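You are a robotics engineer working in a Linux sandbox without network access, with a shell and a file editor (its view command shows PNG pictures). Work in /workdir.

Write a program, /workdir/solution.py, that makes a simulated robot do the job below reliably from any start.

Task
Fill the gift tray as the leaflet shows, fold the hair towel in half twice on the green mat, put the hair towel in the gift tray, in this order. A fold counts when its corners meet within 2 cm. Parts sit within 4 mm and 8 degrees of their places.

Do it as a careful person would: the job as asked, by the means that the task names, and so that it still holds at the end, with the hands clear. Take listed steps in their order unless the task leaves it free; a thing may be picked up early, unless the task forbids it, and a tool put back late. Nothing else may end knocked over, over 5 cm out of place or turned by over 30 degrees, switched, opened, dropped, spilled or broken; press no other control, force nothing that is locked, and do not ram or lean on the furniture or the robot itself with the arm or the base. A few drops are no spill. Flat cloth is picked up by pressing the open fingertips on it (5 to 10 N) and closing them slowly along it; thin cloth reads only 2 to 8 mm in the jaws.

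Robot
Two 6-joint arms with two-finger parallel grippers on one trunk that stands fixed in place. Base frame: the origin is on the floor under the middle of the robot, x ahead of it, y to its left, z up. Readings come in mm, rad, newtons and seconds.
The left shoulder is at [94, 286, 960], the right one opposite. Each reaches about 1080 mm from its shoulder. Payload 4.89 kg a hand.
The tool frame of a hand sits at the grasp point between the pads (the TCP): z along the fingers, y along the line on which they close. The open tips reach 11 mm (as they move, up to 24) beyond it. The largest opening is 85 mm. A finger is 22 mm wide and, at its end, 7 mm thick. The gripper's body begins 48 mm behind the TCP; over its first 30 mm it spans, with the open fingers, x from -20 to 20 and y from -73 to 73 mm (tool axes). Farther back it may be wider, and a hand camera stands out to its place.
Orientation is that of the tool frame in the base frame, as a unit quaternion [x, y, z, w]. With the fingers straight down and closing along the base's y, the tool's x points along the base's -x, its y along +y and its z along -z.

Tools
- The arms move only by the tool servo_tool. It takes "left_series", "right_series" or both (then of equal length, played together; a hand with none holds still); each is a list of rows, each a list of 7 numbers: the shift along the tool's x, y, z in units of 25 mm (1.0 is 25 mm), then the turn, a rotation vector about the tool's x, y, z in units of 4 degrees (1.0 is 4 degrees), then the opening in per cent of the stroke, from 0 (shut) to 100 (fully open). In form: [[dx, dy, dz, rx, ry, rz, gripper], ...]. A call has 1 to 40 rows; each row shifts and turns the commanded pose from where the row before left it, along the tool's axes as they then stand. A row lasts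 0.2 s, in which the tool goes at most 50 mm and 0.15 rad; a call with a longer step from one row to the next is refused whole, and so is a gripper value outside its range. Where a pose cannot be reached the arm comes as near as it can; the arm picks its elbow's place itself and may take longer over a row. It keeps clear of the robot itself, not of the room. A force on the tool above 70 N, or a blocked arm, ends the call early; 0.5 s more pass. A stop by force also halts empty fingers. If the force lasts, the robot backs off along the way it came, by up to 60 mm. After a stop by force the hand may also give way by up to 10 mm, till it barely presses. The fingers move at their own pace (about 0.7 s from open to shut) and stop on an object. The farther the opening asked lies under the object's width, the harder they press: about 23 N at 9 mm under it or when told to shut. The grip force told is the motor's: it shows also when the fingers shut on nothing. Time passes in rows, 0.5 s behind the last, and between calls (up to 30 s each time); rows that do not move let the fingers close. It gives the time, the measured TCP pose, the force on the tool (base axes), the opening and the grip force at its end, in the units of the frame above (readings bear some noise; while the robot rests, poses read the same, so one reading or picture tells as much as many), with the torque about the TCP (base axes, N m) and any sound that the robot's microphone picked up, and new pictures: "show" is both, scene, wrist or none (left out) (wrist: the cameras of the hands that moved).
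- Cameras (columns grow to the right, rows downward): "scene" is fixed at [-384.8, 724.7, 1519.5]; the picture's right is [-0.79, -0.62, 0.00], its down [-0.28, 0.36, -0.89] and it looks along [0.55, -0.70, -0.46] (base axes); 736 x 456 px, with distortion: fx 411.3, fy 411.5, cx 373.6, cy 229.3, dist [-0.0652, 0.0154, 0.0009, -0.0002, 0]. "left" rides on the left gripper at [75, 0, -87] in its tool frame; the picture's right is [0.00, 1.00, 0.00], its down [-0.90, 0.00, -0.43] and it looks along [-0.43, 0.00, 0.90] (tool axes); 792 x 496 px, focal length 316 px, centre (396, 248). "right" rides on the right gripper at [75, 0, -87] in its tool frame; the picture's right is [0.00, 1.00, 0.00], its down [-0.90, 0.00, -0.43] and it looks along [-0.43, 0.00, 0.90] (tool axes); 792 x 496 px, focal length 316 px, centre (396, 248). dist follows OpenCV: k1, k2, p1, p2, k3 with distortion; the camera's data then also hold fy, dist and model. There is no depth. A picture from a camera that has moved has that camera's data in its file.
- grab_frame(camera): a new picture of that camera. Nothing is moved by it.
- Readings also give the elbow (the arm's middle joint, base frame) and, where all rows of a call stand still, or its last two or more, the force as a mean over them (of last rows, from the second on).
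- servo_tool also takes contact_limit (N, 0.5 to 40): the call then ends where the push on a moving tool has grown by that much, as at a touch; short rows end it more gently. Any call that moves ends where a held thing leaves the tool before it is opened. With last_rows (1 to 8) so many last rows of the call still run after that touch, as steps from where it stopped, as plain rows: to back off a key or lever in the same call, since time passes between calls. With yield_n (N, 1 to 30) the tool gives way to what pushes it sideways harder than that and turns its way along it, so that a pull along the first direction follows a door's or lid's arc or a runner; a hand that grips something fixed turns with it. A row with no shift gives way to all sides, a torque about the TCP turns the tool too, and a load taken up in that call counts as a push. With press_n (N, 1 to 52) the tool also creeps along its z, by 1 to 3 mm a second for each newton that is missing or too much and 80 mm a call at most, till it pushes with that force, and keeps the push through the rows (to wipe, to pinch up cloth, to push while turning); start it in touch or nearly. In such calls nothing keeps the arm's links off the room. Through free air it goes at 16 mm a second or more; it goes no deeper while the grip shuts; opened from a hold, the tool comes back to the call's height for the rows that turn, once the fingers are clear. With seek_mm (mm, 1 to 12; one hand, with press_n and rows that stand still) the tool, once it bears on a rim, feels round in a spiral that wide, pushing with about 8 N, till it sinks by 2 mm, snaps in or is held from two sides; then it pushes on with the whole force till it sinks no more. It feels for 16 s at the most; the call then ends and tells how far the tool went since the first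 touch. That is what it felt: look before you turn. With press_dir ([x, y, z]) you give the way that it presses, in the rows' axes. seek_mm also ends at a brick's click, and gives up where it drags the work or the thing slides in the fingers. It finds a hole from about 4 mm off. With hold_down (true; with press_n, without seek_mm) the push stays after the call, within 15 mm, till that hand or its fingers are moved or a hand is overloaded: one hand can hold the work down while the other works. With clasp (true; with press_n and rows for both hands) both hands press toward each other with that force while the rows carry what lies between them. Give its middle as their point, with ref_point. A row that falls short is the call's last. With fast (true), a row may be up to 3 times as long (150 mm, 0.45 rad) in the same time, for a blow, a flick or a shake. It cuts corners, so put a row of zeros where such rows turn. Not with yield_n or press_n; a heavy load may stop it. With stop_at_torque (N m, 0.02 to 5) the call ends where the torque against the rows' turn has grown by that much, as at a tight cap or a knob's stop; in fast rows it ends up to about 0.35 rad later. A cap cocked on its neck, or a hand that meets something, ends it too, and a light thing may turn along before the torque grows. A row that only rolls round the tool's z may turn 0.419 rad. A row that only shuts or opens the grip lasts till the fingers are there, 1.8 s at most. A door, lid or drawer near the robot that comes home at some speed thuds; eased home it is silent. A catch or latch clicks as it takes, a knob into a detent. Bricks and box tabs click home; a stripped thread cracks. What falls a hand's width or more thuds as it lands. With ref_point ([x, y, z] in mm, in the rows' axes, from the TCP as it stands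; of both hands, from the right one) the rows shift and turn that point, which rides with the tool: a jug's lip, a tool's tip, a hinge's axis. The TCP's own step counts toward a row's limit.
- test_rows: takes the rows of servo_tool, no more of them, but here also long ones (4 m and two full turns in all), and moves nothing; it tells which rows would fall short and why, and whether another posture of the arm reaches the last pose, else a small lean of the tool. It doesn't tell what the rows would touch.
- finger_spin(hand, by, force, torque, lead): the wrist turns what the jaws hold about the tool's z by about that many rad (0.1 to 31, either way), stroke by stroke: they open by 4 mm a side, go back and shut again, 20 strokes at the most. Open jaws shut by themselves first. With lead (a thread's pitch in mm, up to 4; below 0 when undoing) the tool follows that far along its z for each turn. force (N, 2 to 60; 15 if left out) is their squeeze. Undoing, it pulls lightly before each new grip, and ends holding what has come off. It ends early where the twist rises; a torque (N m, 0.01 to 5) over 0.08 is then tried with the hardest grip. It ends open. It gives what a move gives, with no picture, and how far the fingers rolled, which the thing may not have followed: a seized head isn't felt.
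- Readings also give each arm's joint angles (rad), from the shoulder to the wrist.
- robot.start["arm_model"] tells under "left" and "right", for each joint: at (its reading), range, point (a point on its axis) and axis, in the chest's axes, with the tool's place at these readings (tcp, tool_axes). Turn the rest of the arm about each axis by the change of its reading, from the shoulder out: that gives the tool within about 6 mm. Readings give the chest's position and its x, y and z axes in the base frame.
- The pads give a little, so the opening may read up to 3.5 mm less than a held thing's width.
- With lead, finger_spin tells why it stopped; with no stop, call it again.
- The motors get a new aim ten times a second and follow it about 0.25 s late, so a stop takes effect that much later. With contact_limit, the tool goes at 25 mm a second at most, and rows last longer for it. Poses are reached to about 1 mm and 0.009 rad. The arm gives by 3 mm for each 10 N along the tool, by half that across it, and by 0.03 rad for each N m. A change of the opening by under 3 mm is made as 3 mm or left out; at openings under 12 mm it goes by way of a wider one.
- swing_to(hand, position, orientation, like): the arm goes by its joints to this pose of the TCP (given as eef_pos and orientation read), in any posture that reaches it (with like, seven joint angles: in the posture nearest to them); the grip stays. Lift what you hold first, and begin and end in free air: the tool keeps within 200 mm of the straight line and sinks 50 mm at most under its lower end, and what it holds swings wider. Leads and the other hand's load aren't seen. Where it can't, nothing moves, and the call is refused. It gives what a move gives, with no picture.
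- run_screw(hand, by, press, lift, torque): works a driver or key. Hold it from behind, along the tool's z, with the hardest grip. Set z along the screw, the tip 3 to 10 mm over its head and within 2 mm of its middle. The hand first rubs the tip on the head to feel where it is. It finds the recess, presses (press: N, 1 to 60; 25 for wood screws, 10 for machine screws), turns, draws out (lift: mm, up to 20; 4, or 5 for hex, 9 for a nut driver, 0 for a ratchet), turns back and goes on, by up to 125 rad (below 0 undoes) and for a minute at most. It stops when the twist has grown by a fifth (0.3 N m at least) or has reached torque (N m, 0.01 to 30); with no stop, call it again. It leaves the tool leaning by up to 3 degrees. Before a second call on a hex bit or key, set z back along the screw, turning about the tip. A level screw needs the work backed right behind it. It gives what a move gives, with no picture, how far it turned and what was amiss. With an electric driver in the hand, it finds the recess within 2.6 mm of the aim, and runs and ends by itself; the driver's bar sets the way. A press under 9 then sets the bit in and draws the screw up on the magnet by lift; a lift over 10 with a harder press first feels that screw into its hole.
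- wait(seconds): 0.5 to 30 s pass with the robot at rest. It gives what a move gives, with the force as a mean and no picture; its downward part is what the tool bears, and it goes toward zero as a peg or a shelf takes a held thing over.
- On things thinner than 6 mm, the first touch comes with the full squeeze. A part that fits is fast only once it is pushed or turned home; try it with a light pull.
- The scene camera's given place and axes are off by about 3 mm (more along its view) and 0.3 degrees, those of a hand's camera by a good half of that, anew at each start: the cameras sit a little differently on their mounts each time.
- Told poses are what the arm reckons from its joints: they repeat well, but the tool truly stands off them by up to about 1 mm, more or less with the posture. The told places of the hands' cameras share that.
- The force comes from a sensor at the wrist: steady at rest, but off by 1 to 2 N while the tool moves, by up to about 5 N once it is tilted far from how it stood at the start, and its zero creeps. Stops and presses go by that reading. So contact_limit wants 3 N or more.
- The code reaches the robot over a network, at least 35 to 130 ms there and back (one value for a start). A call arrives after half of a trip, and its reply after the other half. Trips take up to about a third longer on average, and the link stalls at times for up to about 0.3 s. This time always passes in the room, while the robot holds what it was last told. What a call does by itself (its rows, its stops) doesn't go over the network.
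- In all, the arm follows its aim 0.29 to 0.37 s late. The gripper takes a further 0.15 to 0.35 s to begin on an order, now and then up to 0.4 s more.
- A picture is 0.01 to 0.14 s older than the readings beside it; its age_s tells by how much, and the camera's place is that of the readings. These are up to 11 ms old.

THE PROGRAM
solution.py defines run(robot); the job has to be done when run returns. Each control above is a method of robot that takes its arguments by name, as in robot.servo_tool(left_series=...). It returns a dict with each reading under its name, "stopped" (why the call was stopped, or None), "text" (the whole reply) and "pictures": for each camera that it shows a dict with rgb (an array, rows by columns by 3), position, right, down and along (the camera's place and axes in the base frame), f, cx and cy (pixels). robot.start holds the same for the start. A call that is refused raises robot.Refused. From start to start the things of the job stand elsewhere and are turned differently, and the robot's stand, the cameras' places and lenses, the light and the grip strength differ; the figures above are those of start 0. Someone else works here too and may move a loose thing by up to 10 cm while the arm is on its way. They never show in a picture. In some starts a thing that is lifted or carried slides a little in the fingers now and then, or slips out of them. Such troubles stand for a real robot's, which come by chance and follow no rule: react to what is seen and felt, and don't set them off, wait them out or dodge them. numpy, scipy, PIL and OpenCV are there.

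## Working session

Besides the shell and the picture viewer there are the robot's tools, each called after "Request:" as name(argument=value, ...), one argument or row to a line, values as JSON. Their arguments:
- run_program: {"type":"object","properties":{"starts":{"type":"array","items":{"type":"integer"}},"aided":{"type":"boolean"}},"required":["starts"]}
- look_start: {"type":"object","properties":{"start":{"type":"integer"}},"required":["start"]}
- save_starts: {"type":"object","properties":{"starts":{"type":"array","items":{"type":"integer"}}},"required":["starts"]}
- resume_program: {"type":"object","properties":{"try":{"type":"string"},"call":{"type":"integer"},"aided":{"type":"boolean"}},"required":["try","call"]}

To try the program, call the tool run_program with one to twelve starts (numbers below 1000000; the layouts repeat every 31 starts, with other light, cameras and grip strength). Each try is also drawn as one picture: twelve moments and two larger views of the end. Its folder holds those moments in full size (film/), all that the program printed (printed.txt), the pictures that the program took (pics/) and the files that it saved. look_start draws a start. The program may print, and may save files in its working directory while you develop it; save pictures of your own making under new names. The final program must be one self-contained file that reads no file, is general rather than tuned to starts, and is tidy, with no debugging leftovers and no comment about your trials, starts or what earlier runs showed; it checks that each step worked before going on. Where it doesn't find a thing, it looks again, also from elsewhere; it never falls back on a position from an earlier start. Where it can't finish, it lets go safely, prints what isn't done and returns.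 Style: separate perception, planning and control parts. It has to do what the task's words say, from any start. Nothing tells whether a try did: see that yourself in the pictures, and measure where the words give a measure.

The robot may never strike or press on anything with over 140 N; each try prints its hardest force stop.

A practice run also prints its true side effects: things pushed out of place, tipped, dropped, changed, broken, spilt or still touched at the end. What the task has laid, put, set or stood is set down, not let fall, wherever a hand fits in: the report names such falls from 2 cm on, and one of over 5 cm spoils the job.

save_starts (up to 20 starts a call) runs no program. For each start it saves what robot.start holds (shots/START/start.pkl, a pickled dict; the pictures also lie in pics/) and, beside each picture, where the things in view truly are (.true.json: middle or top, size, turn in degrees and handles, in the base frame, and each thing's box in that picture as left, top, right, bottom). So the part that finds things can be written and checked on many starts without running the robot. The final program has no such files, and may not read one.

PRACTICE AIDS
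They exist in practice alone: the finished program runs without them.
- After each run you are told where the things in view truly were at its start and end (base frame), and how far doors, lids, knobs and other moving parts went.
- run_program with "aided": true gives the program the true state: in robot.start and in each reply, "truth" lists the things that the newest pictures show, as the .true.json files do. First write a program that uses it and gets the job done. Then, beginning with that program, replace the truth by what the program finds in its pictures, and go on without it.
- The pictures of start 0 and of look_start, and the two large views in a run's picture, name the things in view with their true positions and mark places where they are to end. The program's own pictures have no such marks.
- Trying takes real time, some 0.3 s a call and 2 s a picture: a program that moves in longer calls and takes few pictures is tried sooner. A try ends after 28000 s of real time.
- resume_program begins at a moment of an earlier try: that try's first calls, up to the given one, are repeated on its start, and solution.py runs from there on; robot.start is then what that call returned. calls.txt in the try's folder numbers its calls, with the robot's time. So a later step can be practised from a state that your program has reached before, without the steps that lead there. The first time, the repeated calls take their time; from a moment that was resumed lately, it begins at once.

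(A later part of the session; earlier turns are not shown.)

```bash
cd /workdir && ls && wc -l src/*.py dev/*.py
```

```text
__pycache__
bay.pkl
dev
flat.pkl
fold1.pkl
fold2.pkl
pics
runs
shots
solution.py
src
start0
view
   160 src/a_base.py
   214 src/b_see.py
   132 src/c_cloth.py
   185 src/d_plan.py
   201 src/d_plan2.py
   128 src/e_control.py
   149 src/f_tray.py
   194 src/g_towel.py
    24 src/h_run.py
     1 dev/cfg.py
     3 dev/crop.py
    74 dev/dry.py
    10 dev/dry4.py
    19 dev/e1.py
    88 dev/e10.py
    53 dev/e11.py
    31 dev/e12.py
    96 dev/e13.py
    83 dev/e14.py
    20 dev/e15.py
    12 dev/e16.py
    20 dev/e2.py
    18 dev/e3.py
    18 dev/e4.py
    29 dev/e5.py
    19 dev/e6.py
    21 dev/e7.py
    20 dev/e8.py
    61 dev/e9.py
    28 dev/fake.py
    31 dev/fitcoll.py
    31 dev/fitcoll2.py
    11 dev/fitcoll3.py
    17 dev/geo.py
    14 dev/heaps.py
    62 dev/lib0.py
     4 dev/load.py
     1 dev/model.py
    17 dev/mont.py
    24 dev/note.py
   120 dev/p1_base.py
    77 dev/p2_control.py
     3 dev/sub.py
    15 dev/summ.py
    12 dev/t2.py
    14 dev/t_col.py
    13 dev/t_end.py
    11 dev/t_f1.py
    26 dev/t_heap.py
    14 dev/t_kin.py
    10 dev/t_layout.py
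    21 dev/t_pre.py
    35 dev/t_rim.py
    33 dev/t_run.py
    19 dev/t_st.py
    16 dev/t_st2.py
    12 dev/t_stow.py
    29 dev/t_strip.py
    15 dev/t_wall.py
     8 dev/truth.py
     8 dev/x1.py
    36 dev/x2.py
    22 dev/x3.py
    23 dev/x4.py
    18 dev/x4head.py
   140 dev/x_cloth.py
    86 dev/x_common.py
  3159 total
```

```bash
cd /workdir && cat src/a_base.py src/b_see.py
```

```text
"""Fill the gift tray, fold the hair towel twice on the mat and lay it in the tray."""

import itertools
from dataclasses import dataclass

import cv2
import numpy as np
from scipy import ndimage, optimize
from scipy.spatial.transform import Rotation

HANDS = ("left", "right")
SIDE = {"left": 1, "right": -1}
UP = np.array([0.0, 0.0, 1.0])
DEG = np.pi / 180

# Sizes of the things and of the gripper, in mm. On the table, u points to the back and v to the left.
TABLE = 740.0
MAT_TOP = TABLE + 2
MAT_SIZE = (336.0, 480.0)
MAT_COLOUR = np.array([76.0, 100.0, 86.5])
TRAY_SIZE = (268.0, 268.0)
TRAY_FLOOR = TABLE + 5
TRAY_RIM = TABLE + 35
WELL_RIM = TABLE + 26
POCKET_RIM = TABLE + 21.5
WELL_RADIUS = 19.9
WELL_ROW = -99.0
POCKET_SIZE = (36.0, 58.0)
DIVIDER = -65.8
BAY = 34.0
BAY_SIZE = (190.0, 258.0)
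BOTTLE_RADIUS, BOTTLE_HEIGHT, SHOULDER_HEIGHT, CAP_RADIUS = 16.0, 84.0, 64.0, 11.5
SOAP_SIZE = (28.0, 50.0, 40.0)
TOWEL_WIDTH, TOWEL_LENGTH, LAYER = 272.0, 415.0, 6.0
STROKE = 85.0
FINGER_TIP = 21.0
CAMERA = np.array([75.0, 0.0, -87.0])


@dataclass(frozen=True)
class Part:
    name: str
    hue: float | None
    seat: float


# The leaflet's order, with each bottle's hue and each part's place along the tray's front row.
PARTS = (Part("shampoo", 120.0, 98.0), Part("conditioner", 285.0, 40.0),
         Part("shower gel", 208.0, -18.0), Part("soap", None, -89.7))


class Setback(Exception):
    """A step did not work out and has to be tried again or given up."""


# ================================================================ geometry

def unit(v):
    v = np.asarray(v, float)
    return v / max(np.linalg.norm(v), 1e-9)


def length(v):
    return float(np.linalg.norm(v))


def heading(angle):
    return np.array([np.cos(angle), np.sin(angle)])


def bearing(v):
    return float(np.arctan2(v[1], v[0]))


def leftward(v):
    return np.array([-v[1], v[0]])


def wrap(angle, period=2 * np.pi):
    return (angle + period / 2) % period - period / 2


def at(xy, z):
    """Points on the table, lifted to a height."""
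    xy = np.asarray(xy, float)[..., :2]
    return np.concatenate([xy, np.broadcast_to(z, xy.shape[:-1])[..., None]], axis=-1)


def turn(axis, angle):
    return Rotation.from_rotvec(unit(axis) * angle).as_matrix()


def swing(direction, angle):
    """The turn that swings a downward finger's tip toward a level direction."""
    return turn(np.cross(at(direction, 0.0), UP), angle)


def tool_axes(yaw, tilt=0.0):
    """Fingers down, the camera facing `yaw`; `tilt` swings the fingertips that way too."""
    return swing(heading(yaw), tilt) @ turn(UP, yaw) @ np.diag([-1.0, 1.0, -1.0])


def other_hand(hand):
    return HANDS[1 - HANDS.index(hand)]


@dataclass
class Frame:
    """A place and a direction on the table."""
    o: np.ndarray
    yaw: float

    @property
    def u(self):
        return heading(self.yaw)

    @property
    def v(self):
        return leftward(self.u)

    def point(self, u, v):
        return self.o + np.multiply.outer(u, self.u) + np.multiply.outer(v, self.v)

    def local(self, xy):
        return (np.asarray(xy)[..., :2] - self.o) @ np.array([self.u, self.v]).T

    def moved(self, u, v, angle=0.0):
        return Frame(self.point(u, v), self.yaw + angle)

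    def facing(self, direction, period=np.pi):
        """The same rectangle, with the one of its like directions that is nearest to a given one."""
        return Frame(self.o, bearing(direction) + wrap(self.yaw - bearing(direction), period))

    def holds(self, xy, size):
        return (np.abs(self.local(xy)) < np.array(size) / 2).all(-1)

    def corners(self, size):
        return self.point(np.array([-1, 1, 1, -1]) * size[0] / 2, np.array([-1, -1, 1, 1]) * size[1] / 2)


@dataclass
class Pose:
    p: np.ndarray
    R: np.ndarray

    def shifted(self, by):
        return Pose(self.p + by, self.R)

    def raised(self, z):
        return Pose(at(self.p, z), self.R)

    def toward(self, other, share):
        spin = Rotation.from_matrix(self.R.T @ other.R).as_rotvec()
        return Pose(self.p + share * (other.p - self.p),
                    self.R @ Rotation.from_rotvec(share * spin).as_matrix())

    def angle_to(self, other):
        return float(np.arccos(np.clip((np.trace(self.R.T @ other.R) - 1) / 2, -1, 1)))


# ============================================================== perception

class Colours:
    """Colour classes of a picture, from ratios that the light's strength does not change."""

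    def __init__(self, rgb):
        r, g, b = np.moveaxis(rgb + 4.0, -1, 0)
        self.rgb, self.red, self.yellow, self.level = rgb, np.log(r / g), np.log(g / b), g

    def mat(self):
        return (self.red < -0.07) & (np.abs(self.yellow - 0.1) < 0.22) & (self.level > 25)

    def terry(self):
        return (self.yellow > 0.63) & (self.red > 0.08) & (self.red < 0.55)

    def wood(self):
        return (self.red > 0.1) & (self.red < 0.7) & (self.yellow > 0.12) & (self.yellow < 0.63)

    def pale(self):
        return (self.red > -0.13) & (self.red + self.yellow < 0.42) & (self.yellow > -0.1) & (self.level > 90)

    def hued(self, hue):
        h, s, v = np.moveaxis(cv2.cvtColor(self.rgb / np.float32(255), cv2.COLOR_RGB2HSV), -1, 0)
        return (np.abs(wrap(h - hue, 360)) < 30) & (s > 0.25) & (v > 0.1)


@dataclass
class Plan:
    """A top view of one level: rows run along the frame's u, columns along its v."""
    rgb: np.ndarray
    seen: np.ndarray
    frame: Frame
    step: float

    def place(self, row, column):
        rows, columns = self.seen.shape
        return self.frame.point((row - (rows - 1) / 2) * self.step, (column - (columns - 1) / 2) * self.step)

    def places(self):
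        return self.place(*np.indices(self.seen.shape))


class View:
    """A hand camera's picture; `error` is how far the camera's given place is off, `gains` undo its colour cast."""

    def __init__(self, picture, opening, error=0.0, gains=None):
        self.rgb = (picture["rgb"] * (1.0 if gains is None else gains)).astype(np.float32)
        self.eye = np.array(picture["position"]) - error
        self.axes = np.array([picture[k] for k in ("right", "down", "along")])
        self.focal, self.centre = picture["f"], np.array([picture["cx"], picture["cy"]]) - 0.5
        side = np.array([[0.11, 0.075], [0.16, 0.28], [0.38, 0.31], [1.1, 0.8], [1.1, 2.0]])
        side += np.array([[0.37, 0.05], [0.48, 0.06], [0.66, 0.1], [0.5, 0.0], [0.5, 0.0]]) * opening / STROKE
        gripper = self.centre + self.focal * np.vstack([side, side[::-1] * [-1, 1]])
        self.clear = cv2.fillPoly(np.ones(self.rgb.shape[:2], np.float32), [gripper.astype(np.int32)], 0)

    def project(self, points):
        ray = (points - self.eye) @ self.axes.T
        return self.centre + self.focal * ray[..., :2] / np.maximum(ray[..., 2:], 1e-3)

    def sample(self, image, points):
        """The image's values at a grid of points in the room."""
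        return cv2.remap(image, self.project(points).astype(np.float32), None, cv2.INTER_LINEAR)

    def plan(self, frame, size, z, step):
        plan = Plan(None, np.zeros((int(size[0] / step), int(size[1] / step)), bool), frame, step)
        points = at(plan.places(), z)
        blur = max(0.6, 0.4 * step * self.focal / (self.eye[2] - z))
        plan.rgb = self.sample(cv2.GaussianBlur(self.rgb, (0, 0), blur), points)
        plan.seen = self.sample(self.clear, points) > 0.99
        return plan


def disc(radius, step, inner=-1.0):
    """An averaging kernel in the shape of a disc or ring."""
    reach = int(20 / step)
    r = np.hypot(*np.mgrid[-reach:reach + 1, -reach:reach + 1]) * step
    kernel = np.clip((radius - r) / step + 0.5, 0, 1) * np.clip((r - inner) / step + 0.5, 0, 1)
    return (kernel / kernel.sum()).astype(np.float32)


def best_rectangle(plan, votes, size, yaws, border, allowed=True):
    """The rectangle that has the most votes inside and the fewest around it, and its share of them."""
    reach = int((np.hypot(*size) / 2 + 1.5 * border) / plan.step)
    offsets = np.moveaxis(np.mgrid[-reach:reach + 1, -reach:reach + 1], 0, -1) * plan.step
    best = (-np.inf, None)
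    for yaw in yaws:
        outside = (np.abs(Frame(np.zeros(2), yaw).local(offsets)) - np.array(size) / 2).max(-1)
        kernel = (np.clip(-outside / plan.step * 2, -1, 1) * (outside < border)).astype(np.float32)
        score = np.where(allowed, cv2.filter2D(votes.astype(np.float32), -1, kernel,
                                               borderType=cv2.BORDER_CONSTANT), -np.inf)
        peak = np.unravel_index(score.argmax(), score.shape)
        if score[peak] > best[0]:
            best = (score[peak], Frame(plan.place(*peak), plan.frame.yaw + yaw))
    return best[1], best[0] * plan.step ** 2 / np.prod(size)


def find_mat_and_tray(views):
    """Rough frames of the mat and the tray, both facing the back of the table, or None."""
    room = Frame(np.array([720.0, 50.0]), 0.0), (1150, 1600)
    plans = [view.plan(*room, MAT_TOP, 5.0) for view in views]
    tones = [Colours(plan.rgb) for plan in plans]
    votes = sum(p.seen * (c.mat() * 1.0 - c.wood()) for p, c in zip(plans, tones))
    mat, share = best_rectangle(plans[0], np.sign(votes), MAT_SIZE, np.arange(0, 180, 1.5) * DEG, 30)
    if share < 0.45:
        return None
    votes, marks = 0, 0
    for view, plan, tone in zip(views, plans, tones):
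        green = plan.seen & tone.mat() & mat.holds(plan.places(), MAT_SIZE)
        if green.sum() > 200:
            higher = view.plan(*room, TRAY_RIM - 8, 5.0)
            colours = Colours(higher.rgb)
            dark = colours.level < 1.1 * np.median(tone.level[green])
            votes += higher.seen * (colours.wood() * (dark * 2.0 - 1) - colours.mat())
            marks += higher.seen & (colours.hued(PARTS[1].hue) | colours.hued(PARTS[2].hue))
    places = plans[0].places()
    beside = np.linalg.norm(places - mat.o, axis=-1) < 600
    tray, share = best_rectangle(plans[0], np.sign(votes), TRAY_SIZE, np.arange(0, 90, 1.5) * DEG, 20, beside)
    marks = (marks > 0) & (np.linalg.norm(places - tray.o, axis=-1) < 300)
    if share < 0.45 or marks.sum() < 10:
        return None
    mat = mat.facing(tray.o - np.median(places[marks], axis=0))
    return mat, tray.facing(mat.u, np.pi / 2)


def white_balance(view, mat):
    """The gains that give the mat its own colour in a view, or None where too little of it is seen."""
    plan = view.plan(mat, np.array(MAT_SIZE) - 20, MAT_TOP, 4.0)
    green = plan.seen & Colours(plan.rgb).mat()
    return MAT_COLOUR / np.median(plan.rgb[green], axis=0) if green.sum() > 300 else None


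def rim_model():
    """Points on the tops of the tray's inner walls, with the directions across these walls."""
    ring = heading(np.arange(0, 360, 10) * DEG).T
    points = [at([WELL_ROW, part.seat] + WELL_RADIUS * ring, WELL_RIM) for part in PARTS[:3]]
    across = [ring] * 3
    for axis, side in itertools.product(np.eye(2), (-1, 1)):
        along = np.outer(np.linspace(-0.42, 0.42, 12), axis[::-1] * POCKET_SIZE)
        points.append(at([WELL_ROW, PARTS[3].seat] + side * axis * POCKET_SIZE / 2 + along, POCKET_RIM))
        across.append(np.tile(axis, (12, 1)))
    points.append(at([[DIVIDER, v] for v in np.linspace(-120, 120, 48)], TRAY_RIM))
    across.append(np.tile([1.0, 0.0], (48, 1)))
    return np.vstack(points), at(np.vstack(across), 0.0)


def match(view, image, guess, probes, reach, angle):
    """Shift and turn a pattern to where the image is brightest on its first probes against the others."""
    level = np.log(cv2.GaussianBlur(image, (0, 0), 0.7) + 4)

    def contrast(moves):
        frames = [guess.moved(*move) for move in moves]
        on, *off = (np.array([at(f.point(p[:, 0], p[:, 1]), p[:, 2]) for f in frames]) for p in probes)
        step = view.sample(level, on) - np.mean([view.sample(level, p) for p in off], axis=0)
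        seen = view.sample(view.clear, on) > 0.99
        return (0.4 * np.tanh(step / 0.4) * seen).sum(1) / np.maximum(seen.sum(1), 0.4 * seen.shape[1])

    move, spans = np.zeros(3), np.array([reach, reach, angle])
    for counts in ((int(1.5 * reach) | 1,) * 2 + (9,), (7, 7, 7), (7, 7, 7)):
        axes = [np.unique(np.linspace(-span, span, count)) for span, count in zip(spans, counts)]
        moves = move + np.array(list(itertools.product(*axes)))
        scores = contrast(moves)
        move, spans = moves[scores.argmax()], spans * 2 / (np.array(counts) - 1)
    return guess.moved(*move), float(scores.max())


def fit_tray(view, guess, reach=6.0):
    """The tray's frame from the light tops of its inner walls, or None where they are not near the guess."""
    points, across = rim_model()
    tray, score = match(view, view.rgb[..., 0], guess, (points, points - 2.8 * across, points + 2.8 * across),
                        reach, 0.4 * reach * DEG)
    return tray if score > 0.12 else None


def find_bottle(view, hue, around, size, foot):
    """Where a bottle of this hue stands: a white cap over a coloured shoulder."""
    step = 1.0
    caps = view.plan(around, size, foot + BOTTLE_HEIGHT, step)
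    white = np.log(caps.rgb.min(-1) + 4)
    standing_out = cv2.filter2D(white, -1, disc(CAP_RADIUS - 1, step) - disc(CAP_RADIUS + 4, step, CAP_RADIUS + 1))
    capped = cv2.filter2D(Colours(caps.rgb).pale() * np.float32(caps.seen), -1, disc(CAP_RADIUS - 2, step))
    colour = Colours(view.plan(around, size, foot + SHOULDER_HEIGHT, step).rgb).hued(hue)
    ringed = cv2.filter2D(np.float32(colour), -1, disc(BOTTLE_RADIUS - 0.5, step, CAP_RADIUS + 1.5))
    score = np.clip(standing_out, 0, None) * ringed * (capped > 0.8)
    peak = np.unravel_index(score.argmax(), score.shape)
    if score[peak] < 0.08:
        return None
    ring = heading(np.arange(0, 360, 10) * DEG).T
    probes = [at((CAP_RADIUS + side) * ring, foot + BOTTLE_HEIGHT) for side in (-1.5, 1.5)]
    return match(view, view.rgb.min(-1), Frame(caps.place(*peak), 0.0), probes, 2.5, 0.0)[0]


def find_soap(view, around, size, foot):
    """The frame of the standing soap's pale top, u across it."""
    top = foot + SOAP_SIZE[2]
    plan = view.plan(around, size, top, 1.5)
    colours = Colours(plan.rgb)
    cream = colours.pale() & (colours.level > 0.65 * np.percentile(colours.level[plan.seen], 99.5))
    soap, share = best_rectangle(plan, plan.seen * (cream * 2.0 - 1), SOAP_SIZE[:2], np.arange(0, 180, 6) * DEG, 6)
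    if share < 1.0:
        return None
    probes = [[], []]
    for axis, side, share in itertools.product(np.eye(2), (-1, 1), np.linspace(-0.4, 0.4, 10)):
        edge = (side * axis / 2 + share * axis[::-1]) * SOAP_SIZE[:2]
        probes[0].append(edge - 1.5 * side * axis)
        probes[1].append(edge + 1.5 * side * axis)
    return match(view, view.rgb[..., 2], soap, [at(p, top) for p in probes], 3.5, 6 * DEG)[0]


def find_part(view, part, around, size, foot=TABLE):
    if part.hue is None:
        return find_soap(view, around, size, foot)
    return find_bottle(view, part.hue, around, size, foot)
```

```bash
cd /workdir && cat src/c_cloth.py src/d_plan.py
```

```text
def view_shift(first, second, around, size):
    """How far the table appears shifted in one view against another from the same place, or None."""
    step, reach = 0.5, 24

    def detail(view):
        level = np.log(view.plan(around, (size, size), MAT_TOP, step).rgb.mean(-1) + 4)
        return level - cv2.GaussianBlur(level, (0, 0), 4 / step)

    likeness = cv2.matchTemplate(detail(first), detail(second)[reach:-reach, reach:-reach], cv2.TM_CCOEFF_NORMED)
    rows, columns = np.array(np.unravel_index(likeness.argmax(), likeness.shape)) - reach
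    note('shift', rows * step, columns * step, round(float(likeness.max()), 2))
    return around.point(rows * step, columns * step) - around.o if likeness.max() > 0.4 else None


@dataclass
class Corner:
    """A pointed place of an outline, with the directions of its two edges."""
    tip: np.ndarray
    edges: np.ndarray
    angle: float

    @property
    def outward(self):
        return -unit(self.edges.sum(0))


@dataclass
class Sheet:
    """Cloth that lies as a rectangle; its corners are near right, far right, far left and near left."""
    corners: np.ndarray

    @property
    def frame(self):
        a, b, c, d = self.corners
        return Frame(self.corners.mean(0), bearing(c + d - a - b) - np.pi / 2)

    @property
    def sides(self):
        """The widths at the right and left end, then the lengths of the near and far edge."""
        return np.linalg.norm(self.corners[[0, 3, 0, 1]] - self.corners[[1, 2, 3, 2]], axis=1)

    def corner(self, k):
        edges = [unit(self.corners[(k + step) % 4] - self.corners[k]) for step in (1, -1)]
        return Corner(self.corners[k], np.array(edges), np.pi / 2)

    def measures(self, size, slack):
        return bool((np.abs(self.sides - np.repeat(size, 2)) < np.repeat(slack, 2)).all())


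class Cloth:
    """The towel's outline at a height, as all the given views agree on it."""

    STEP = 1.5

    def __init__(self, views, mat, z, allowed):
        plans = [view.plan(mat.moved(0, 100), (800, 1100), z, self.STEP) for view in views]
        places = plans[0].places()
        on_mat, allowed = mat.holds(places, np.array(MAT_SIZE) - 24), allowed(places)
        seen = np.any([plan.seen for plan in plans], axis=0)
        mask = seen & np.all([self.towel_mask(plan, on_mat, allowed) | ~plan.seen for plan in plans], axis=0)
        self.white = places[mask & np.any([self.white_mask(plan) for plan in plans], axis=0)]
        contours, _ = cv2.findContours(np.uint8(mask), cv2.RETR_EXTERNAL, cv2.CHAIN_APPROX_NONE)
        contour = max(contours, key=cv2.contourArea, default=np.zeros((1, 1, 2), np.int32))
        columns, rows = contour[:, 0].T
        self.area = cv2.contourArea(contour) * self.STEP ** 2
        self.found = self.area > 0.1 * TOWEL_WIDTH * TOWEL_LENGTH
        self.outline = plans[0].place(rows, columns)
        self.hidden = ndimage.binary_dilation(~seen, iterations=3)[rows, columns]
        self.centre = (self.outline.min(0) + self.outline.max(0)) / 2

    @staticmethod
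    def white_mask(plan):
        colours = Colours(plan.rgb)
        bright = np.percentile(np.append(plan.rgb[plan.seen & colours.terry(), 0], 255), 60)
        return plan.seen & colours.pale() & (plan.rgb[..., 2] > 0.58 * bright)

    @classmethod
    def towel_mask(cls, plan, on_mat, allowed):
        """Yellow terry together with the white hem and stripe that are woven into it."""
        colours = Colours(plan.rgb)
        terry = colours.terry() | (on_mat & colours.wood() & (colours.yellow > 0.35))
        terry = ndimage.binary_opening(terry & plan.seen & allowed, iterations=2)
        near = ndimage.distance_transform_edt(~terry) * cls.STEP < 14
        white = near & allowed & cls.white_mask(plan)
        return ndimage.binary_opening(ndimage.binary_closing(terry | white, np.ones((5, 5))), np.ones((3, 3)))

    def tips(self):
        """The places where the outline comes to a point."""
        way = np.r_[0, np.cumsum(np.linalg.norm(np.diff(self.outline, axis=0), axis=1))]
        stations = np.arange(0, way[-1], 1.0)
        points = np.stack([np.interp(stations, way, values) for values in (*self.outline.T, self.hidden)], 1)
        line, hidden = ndimage.gaussian_filter1d(points[:, :2], 2, axis=0, mode="wrap"), points[:, 2]
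        ahead, behind = (np.roll(line, shift, axis=0) - line for shift in (-36, 36))
        sense = np.sign(cv2.contourArea(np.float32(line), True))
        angles = sense * (np.arctan2(*behind.T[::-1]) - np.arctan2(*ahead.T[::-1])) % (2 * np.pi)
        pointed = (angles == ndimage.minimum_filter1d(angles, 51, mode="wrap")) & (angles < 140 * DEG)
        return [Corner(line[k], np.array([unit(ahead[k]), unit(behind[k])]), angles[k])
                for k in np.flatnonzero(pointed & (hidden == 0))]

    def stripe_between(self, a, b):
        """How much of the white stripe shows where it would meet a long edge from a to b, from 0 to 1."""
        shares = [0.0]
        for shift, slant, side in itertools.product(range(-30, 31, 6), (-10, 0, 10), (-90, 90)):
            line = Frame((a + b) / 2 + shift * unit(b - a), bearing(b - a) + (side + slant) * DEG)
            along, across = line.local(self.white).T
            shares.append(len(np.unique(along[(np.abs(across) < 2.5) & (along > 10) & (along < 100)] // 5)) / 18)
        return max(shares)

    def sheet(self, away):
        """The rectangle that the cloth fills, its far edge toward a direction; None if it fills none."""
        centre, size, angle = cv2.minAreaRect(np.float32(self.outline))
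        frame = Frame(np.array(centre, float), (angle + 90 * (size[0] > size[1])) * DEG).facing(away)
        half, corners = np.sort(size) / 2, []
        for signs in np.array([[-1, -1], [1, -1], [1, 1], [-1, 1]]):
            inset = half - frame.local(self.outline[~self.hidden]) * signs
            lines = []
            for across, along in (inset.T, inset.T[::-1]):
                edge = (across < np.minimum(along, 35)) & (along > 18) & (along < 115)
                if edge.sum() < 25:
                    return None
                lines.append(np.polyfit(along[edge], across[edge], 1))
            (slope_u, inset_u), (slope_v, inset_v) = lines
            meeting = np.linalg.solve([[1, -slope_u], [-slope_v, 1]], [inset_u, inset_v])
            corners.append(frame.point(*(signs * (half - meeting))))
        corners = np.array(corners)
        rounded = max(np.linalg.norm(self.outline - corner, axis=1).min() for corner in corners)
        astray = max(abs(cv2.pointPolygonTest(np.float32(corners), point, True))
                     for point in self.outline[~self.hidden][::4].tolist())
        self.dbg = round(rounded), round(astray)
        return Sheet(corners) if rounded < 25 and astray < 24 else None


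# ================================================================ planning

ROW_TIME = 0.2
ROW_TURN = 0.14
SAFE = TABLE + 140


class Arm:
    """Closed-form kinematics of one arm in its elbow-up posture."""

    def __init__(self, model, chest):
        pts = np.array(model["point"], float) + chest
        axis = np.array(model["axis"], float)
        self.base = pts[0]
        self.limits = np.array(model["range"], float)[[0, 1, 3, 4, 5, 6]]
        self.mirror = -axis[0][2]
        side = axis[1]

        def in_plane(a, b):
            return length((b - a) - ((b - a) @ side) * side)

        self.upper = in_plane(pts[1], pts[3])
        self.fore = in_plane(pts[3], pts[4])
        self.shoulder_offset = (pts[1] - pts[0]) @ side
        self.wrist_offset = (pts[5] - pts[0]) @ side
        self.wrist = (pts[6] - pts[5]) @ axis[5] * self.mirror
        self.hand = (np.array(model["tcp"]) + chest - pts[5]) @ np.array(model["tool_axes"])[2]

    def solve(self, pose):
        """Joint angles and link points for a pose, or None where it is out of reach."""
        z = pose.R[:, 2]
        centre = pose.p - self.hand * z
        radius = length((centre - self.base)[:2])
        if radius < 1.5 * abs(self.wrist_offset):
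            return None
        azimuth = bearing(centre - self.base) - np.arcsin(self.wrist_offset / radius)
        ahead = at(heading(azimuth), 0.0)
        side = np.cross(UP, ahead)
        if abs(z @ side) > 0.95:
            return None
        neck = unit(np.cross(z, side))
        wrist = centre - self.wrist * neck - self.wrist_offset * side
        r, h = (wrist - self.base) @ ahead, wrist[2] - self.base[2]
        bend = (r * r + h * h - self.upper ** 2 - self.fore ** 2) / (2 * self.upper * self.fore)
        if abs(bend) > 1:
            return None
        bend = np.arccos(bend)
        lift = np.arctan2(r, h) - np.arctan2(self.fore * np.sin(bend), self.upper + self.fore * np.cos(bend))
        pitch = np.arctan2(neck[2], neck @ ahead)
        roll = np.arctan2(pose.R[:, 1] @ neck, -pose.R[:, 0] @ neck)
        joints = np.array([-self.mirror * azimuth, lift, bend, lift + bend + pitch,
                           np.arccos(-self.mirror * z @ side), -self.mirror * roll])
        elbow = self.base + self.upper * (np.sin(lift) * ahead + np.cos(lift) * UP)
        return joints, dict(side=side, elbow=elbow, wrist=wrist, neck=neck, centre=centre)


class Room:
    """Tells which poses the arms reach clear of each other and of the leaflets and wall behind the mat."""

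    RADII = np.array([42, 42, 42, 42, 42, 38, 25, 25, 12.0])
    GAP = 8.0
    SPARE = 4.0  # mm more that plans keep, so that small errors in carrying them out do no harm
    LEAFLET_FOOT, LEAFLET_HEIGHT, WALL = 236.0, 268.0, 510.0

    def __init__(self, start):
        self.arms = {h: Arm(start["arm_model"][h], np.array(start["chest position"])) for h in HANDS}
        self.mat = self.tray = None

    def body(self, hand, pose, spare=0.0):
        """Points along the forearm, wrist, gripper and camera, or None where the pose cannot be taken."""
        arm = self.arms[hand]
        joints, link = arm.solve(pose) or (None, None)
        if link is None or joints[2] < 0.17 + 0.04 * spare:
            return None
        if (np.abs(joints - arm.limits.mean(1)) + 0.05 + 0.01 * spare > np.ptp(arm.limits, axis=1) / 2).any():
            return None
        inward, nape = link["side"] * np.sign(arm.wrist_offset), link["centre"] - 100 * link["neck"]
        z = pose.R[:, 2]
        tool = pose.p + np.array([[0, 0, -140], [0, 0, -70], [0, 30, -50], [0, -30, -50], [30, 0, -100],
                                  [75, 0, -95], [0, 0, -40], [0, 0, 10]]) @ pose.R.T
        ends = np.vstack([link["elbow"], link["wrist"], link["wrist"] - 35 * inward, link["wrist"] + 60 * inward,
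                          link["wrist"], nape, nape - 35 * link["neck"], link["centre"],
                          link["centre"] - 35 * z, link["centre"] + 100 * z, tool]).reshape(-1, 2, 1, 3)
        points = ends[:, 0] + np.linspace(0, 1, 10)[:, None] * (ends[:, 1] - ends[:, 0])
        if tool[5, 2] < TABLE + 50 + spare:
            return None
        if self.mat is not None:
            back, height = self.mat.local(points)[..., 0], points[..., 2] - TABLE
            to_leaflet = np.maximum(0.87 * (self.LEAFLET_FOOT - back) + 0.49 * height, height - self.LEAFLET_HEIGHT)
            if (np.minimum(to_leaflet, self.WALL - back) < self.RADII[:, None] - 4 + spare).any():
                return None
        return points

    def allows(self, poses, spare=0.0):
        bodies = [self.body(hand, pose, spare) for hand, pose in poses.items()]
        if any(body is None for body in bodies):
            return False
        if len(bodies) == 1:
            return True
        apart = np.linalg.norm(bodies[0][:, None, :, None] - bodies[1][None, :, None, :], axis=-1).min((2, 3))
        return bool((apart - self.RADII[:, None] - self.RADII).min() > self.GAP + spare)

    def allows_tracks(self, tracks, resting=None, spare=0.0):
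        return all(self.allows({**(resting or {}), **dict(zip(tracks, poses))}, spare) for poses in zip(*tracks.values()))

    def allows_legs(self, *legs):
        """Whether hands can go through these sets of waypoints one after the other, with any other hand at rest."""
        ways = {h: [pose for leg in legs for pose in leg[h]] for h in legs[0]}
        resting = {h: self.rest(h) for h in HANDS if h not in ways}
        return (self.allows_tracks(ways, resting, self.SPARE)
                and self.allows_tracks(make_tracks(ways, 240.0), resting, self.SPARE))

    def clear_of_tray(self, grip):
        """Whether half-open fingers that stand on the table stay off the tray."""
        fingers = grip.p + np.array(list(itertools.product((-13, 13), (-44, 44), (-15, 20)))) @ grip.R.T
        return not self.tray.holds(fingers, np.add(TRAY_SIZE, 8)).any()

    def way(self, hand, start, goal):
        """Waypoints over the table that one hand can follow, turning the long way round if need be; or None."""
        rest = self.rest(hand)
        middle = start.toward(goal, 0.5).p
        turned = [Pose(p, tool_axes(side * np.pi / 2)) for p in (middle, rest.p) for side in (1, -1)]
        for stops in ([], [rest], *([pose] for pose in turned), *([a, b] for a, b in itertools.permutations([rest, *turned[2:]], 2))):
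            way = overhead_way(start, *stops, goal)
            if self.allows_tracks(make_tracks({hand: way}, 240.0)):
                return way
        return None

    def route(self, starts, goals):
        """Tracks that bring hands to their goals: at once or one after the other; or None."""
        ways = {h: self.way(h, starts[h], goal) for h, goal in goals.items()}
        if None in ways.values():
            return None
        options = [ways] + [{**ways, h: [starts[h]] * len(ways[other_hand(h)]) + ways[h]} for h in HANDS if len(ways) > 1]
        for option in options:
            tracks = make_tracks(option, 240.0)
            if self.allows_tracks(tracks, starts):
                return tracks
        return None

    def nearest(self, xy, hands=HANDS):
        return sorted(hands, key=lambda h: length(self.arms[h].base[:2] - xy))

    def rest(self, hand):
        """A pose out of the other hand's way."""
        poses = [Pose(np.array([480.0, SIDE[hand] * y, TABLE + 340]), tool_axes(0.0)) for y in (460, 380, 300, 220)]
        return next((pose for pose in poses if self.allows({hand: pose}, 3 * self.SPARE)), poses[-1])


def make_tracks(ways, speed, eased=False):
    """One pose a row through each hand's waypoints, in step; `eased` starts and stops gently."""
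    legs = max(len(way) for way in ways.values()) - 1
    ways = {h: list(way) + [way[-1]] * (legs + 1 - len(way)) for h, way in ways.items()}
    rows = np.array([max(max(length(w[k + 1].p - w[k].p) / (speed * ROW_TIME), w[k].angle_to(w[k + 1]) / ROW_TURN)
                         for w in ways.values()) for k in range(legs)])
    if eased:
        pace = np.convolve(np.ones(max(1, int(np.ceil(rows.sum())))), np.hanning(6)[1:-1])
        times = np.cumsum(pace) / pace.sum() * rows.sum()
    else:
        rows = np.ceil(rows - 1e-3)
        times = np.arange(max(1, rows.sum())) + 1
    stations = np.interp(times, np.r_[0, np.cumsum(rows + 1e-9)], np.arange(legs + 1))
    stations = [(min(int(s), legs - 1), s) for s in stations]
    return {h: [way[k].toward(way[k + 1], s - k) for k, s in stations] for h, way in ways.items()}


def overhead_way(start, *goals):
    """Up, across above everything that stands on the table, and down."""
    return [start] + [pose.raised(max(pose.p[2], SAFE)) for pose in (start, *goals)] + [goals[-1]]


def viewpoint(target, height, yaw, slant=0.0, lead=0.0):
    """The pose whose camera sees a point from a height, `slant` off the vertical and `lead` off the fingers' line."""
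    axes = tool_axes(yaw, slant - lead)
    return Pose(at(target - heading(yaw) * height * np.tan(slant), TABLE + height) - axes @ CAMERA, axes)


def finger_room(xy, yaw, opening, obstacles):
    """How far the open fingers at a place stay from the other parts."""
    gaps = [25.0]
    for u, v in np.abs(Frame(xy, yaw).local(np.reshape(obstacles, (-1, 2)))):
        gaps.append(np.hypot(max(u - 12, 0), max(v - opening / 2 - 22, 0)) - BOTTLE_RADIUS)
    return min(gaps)
```

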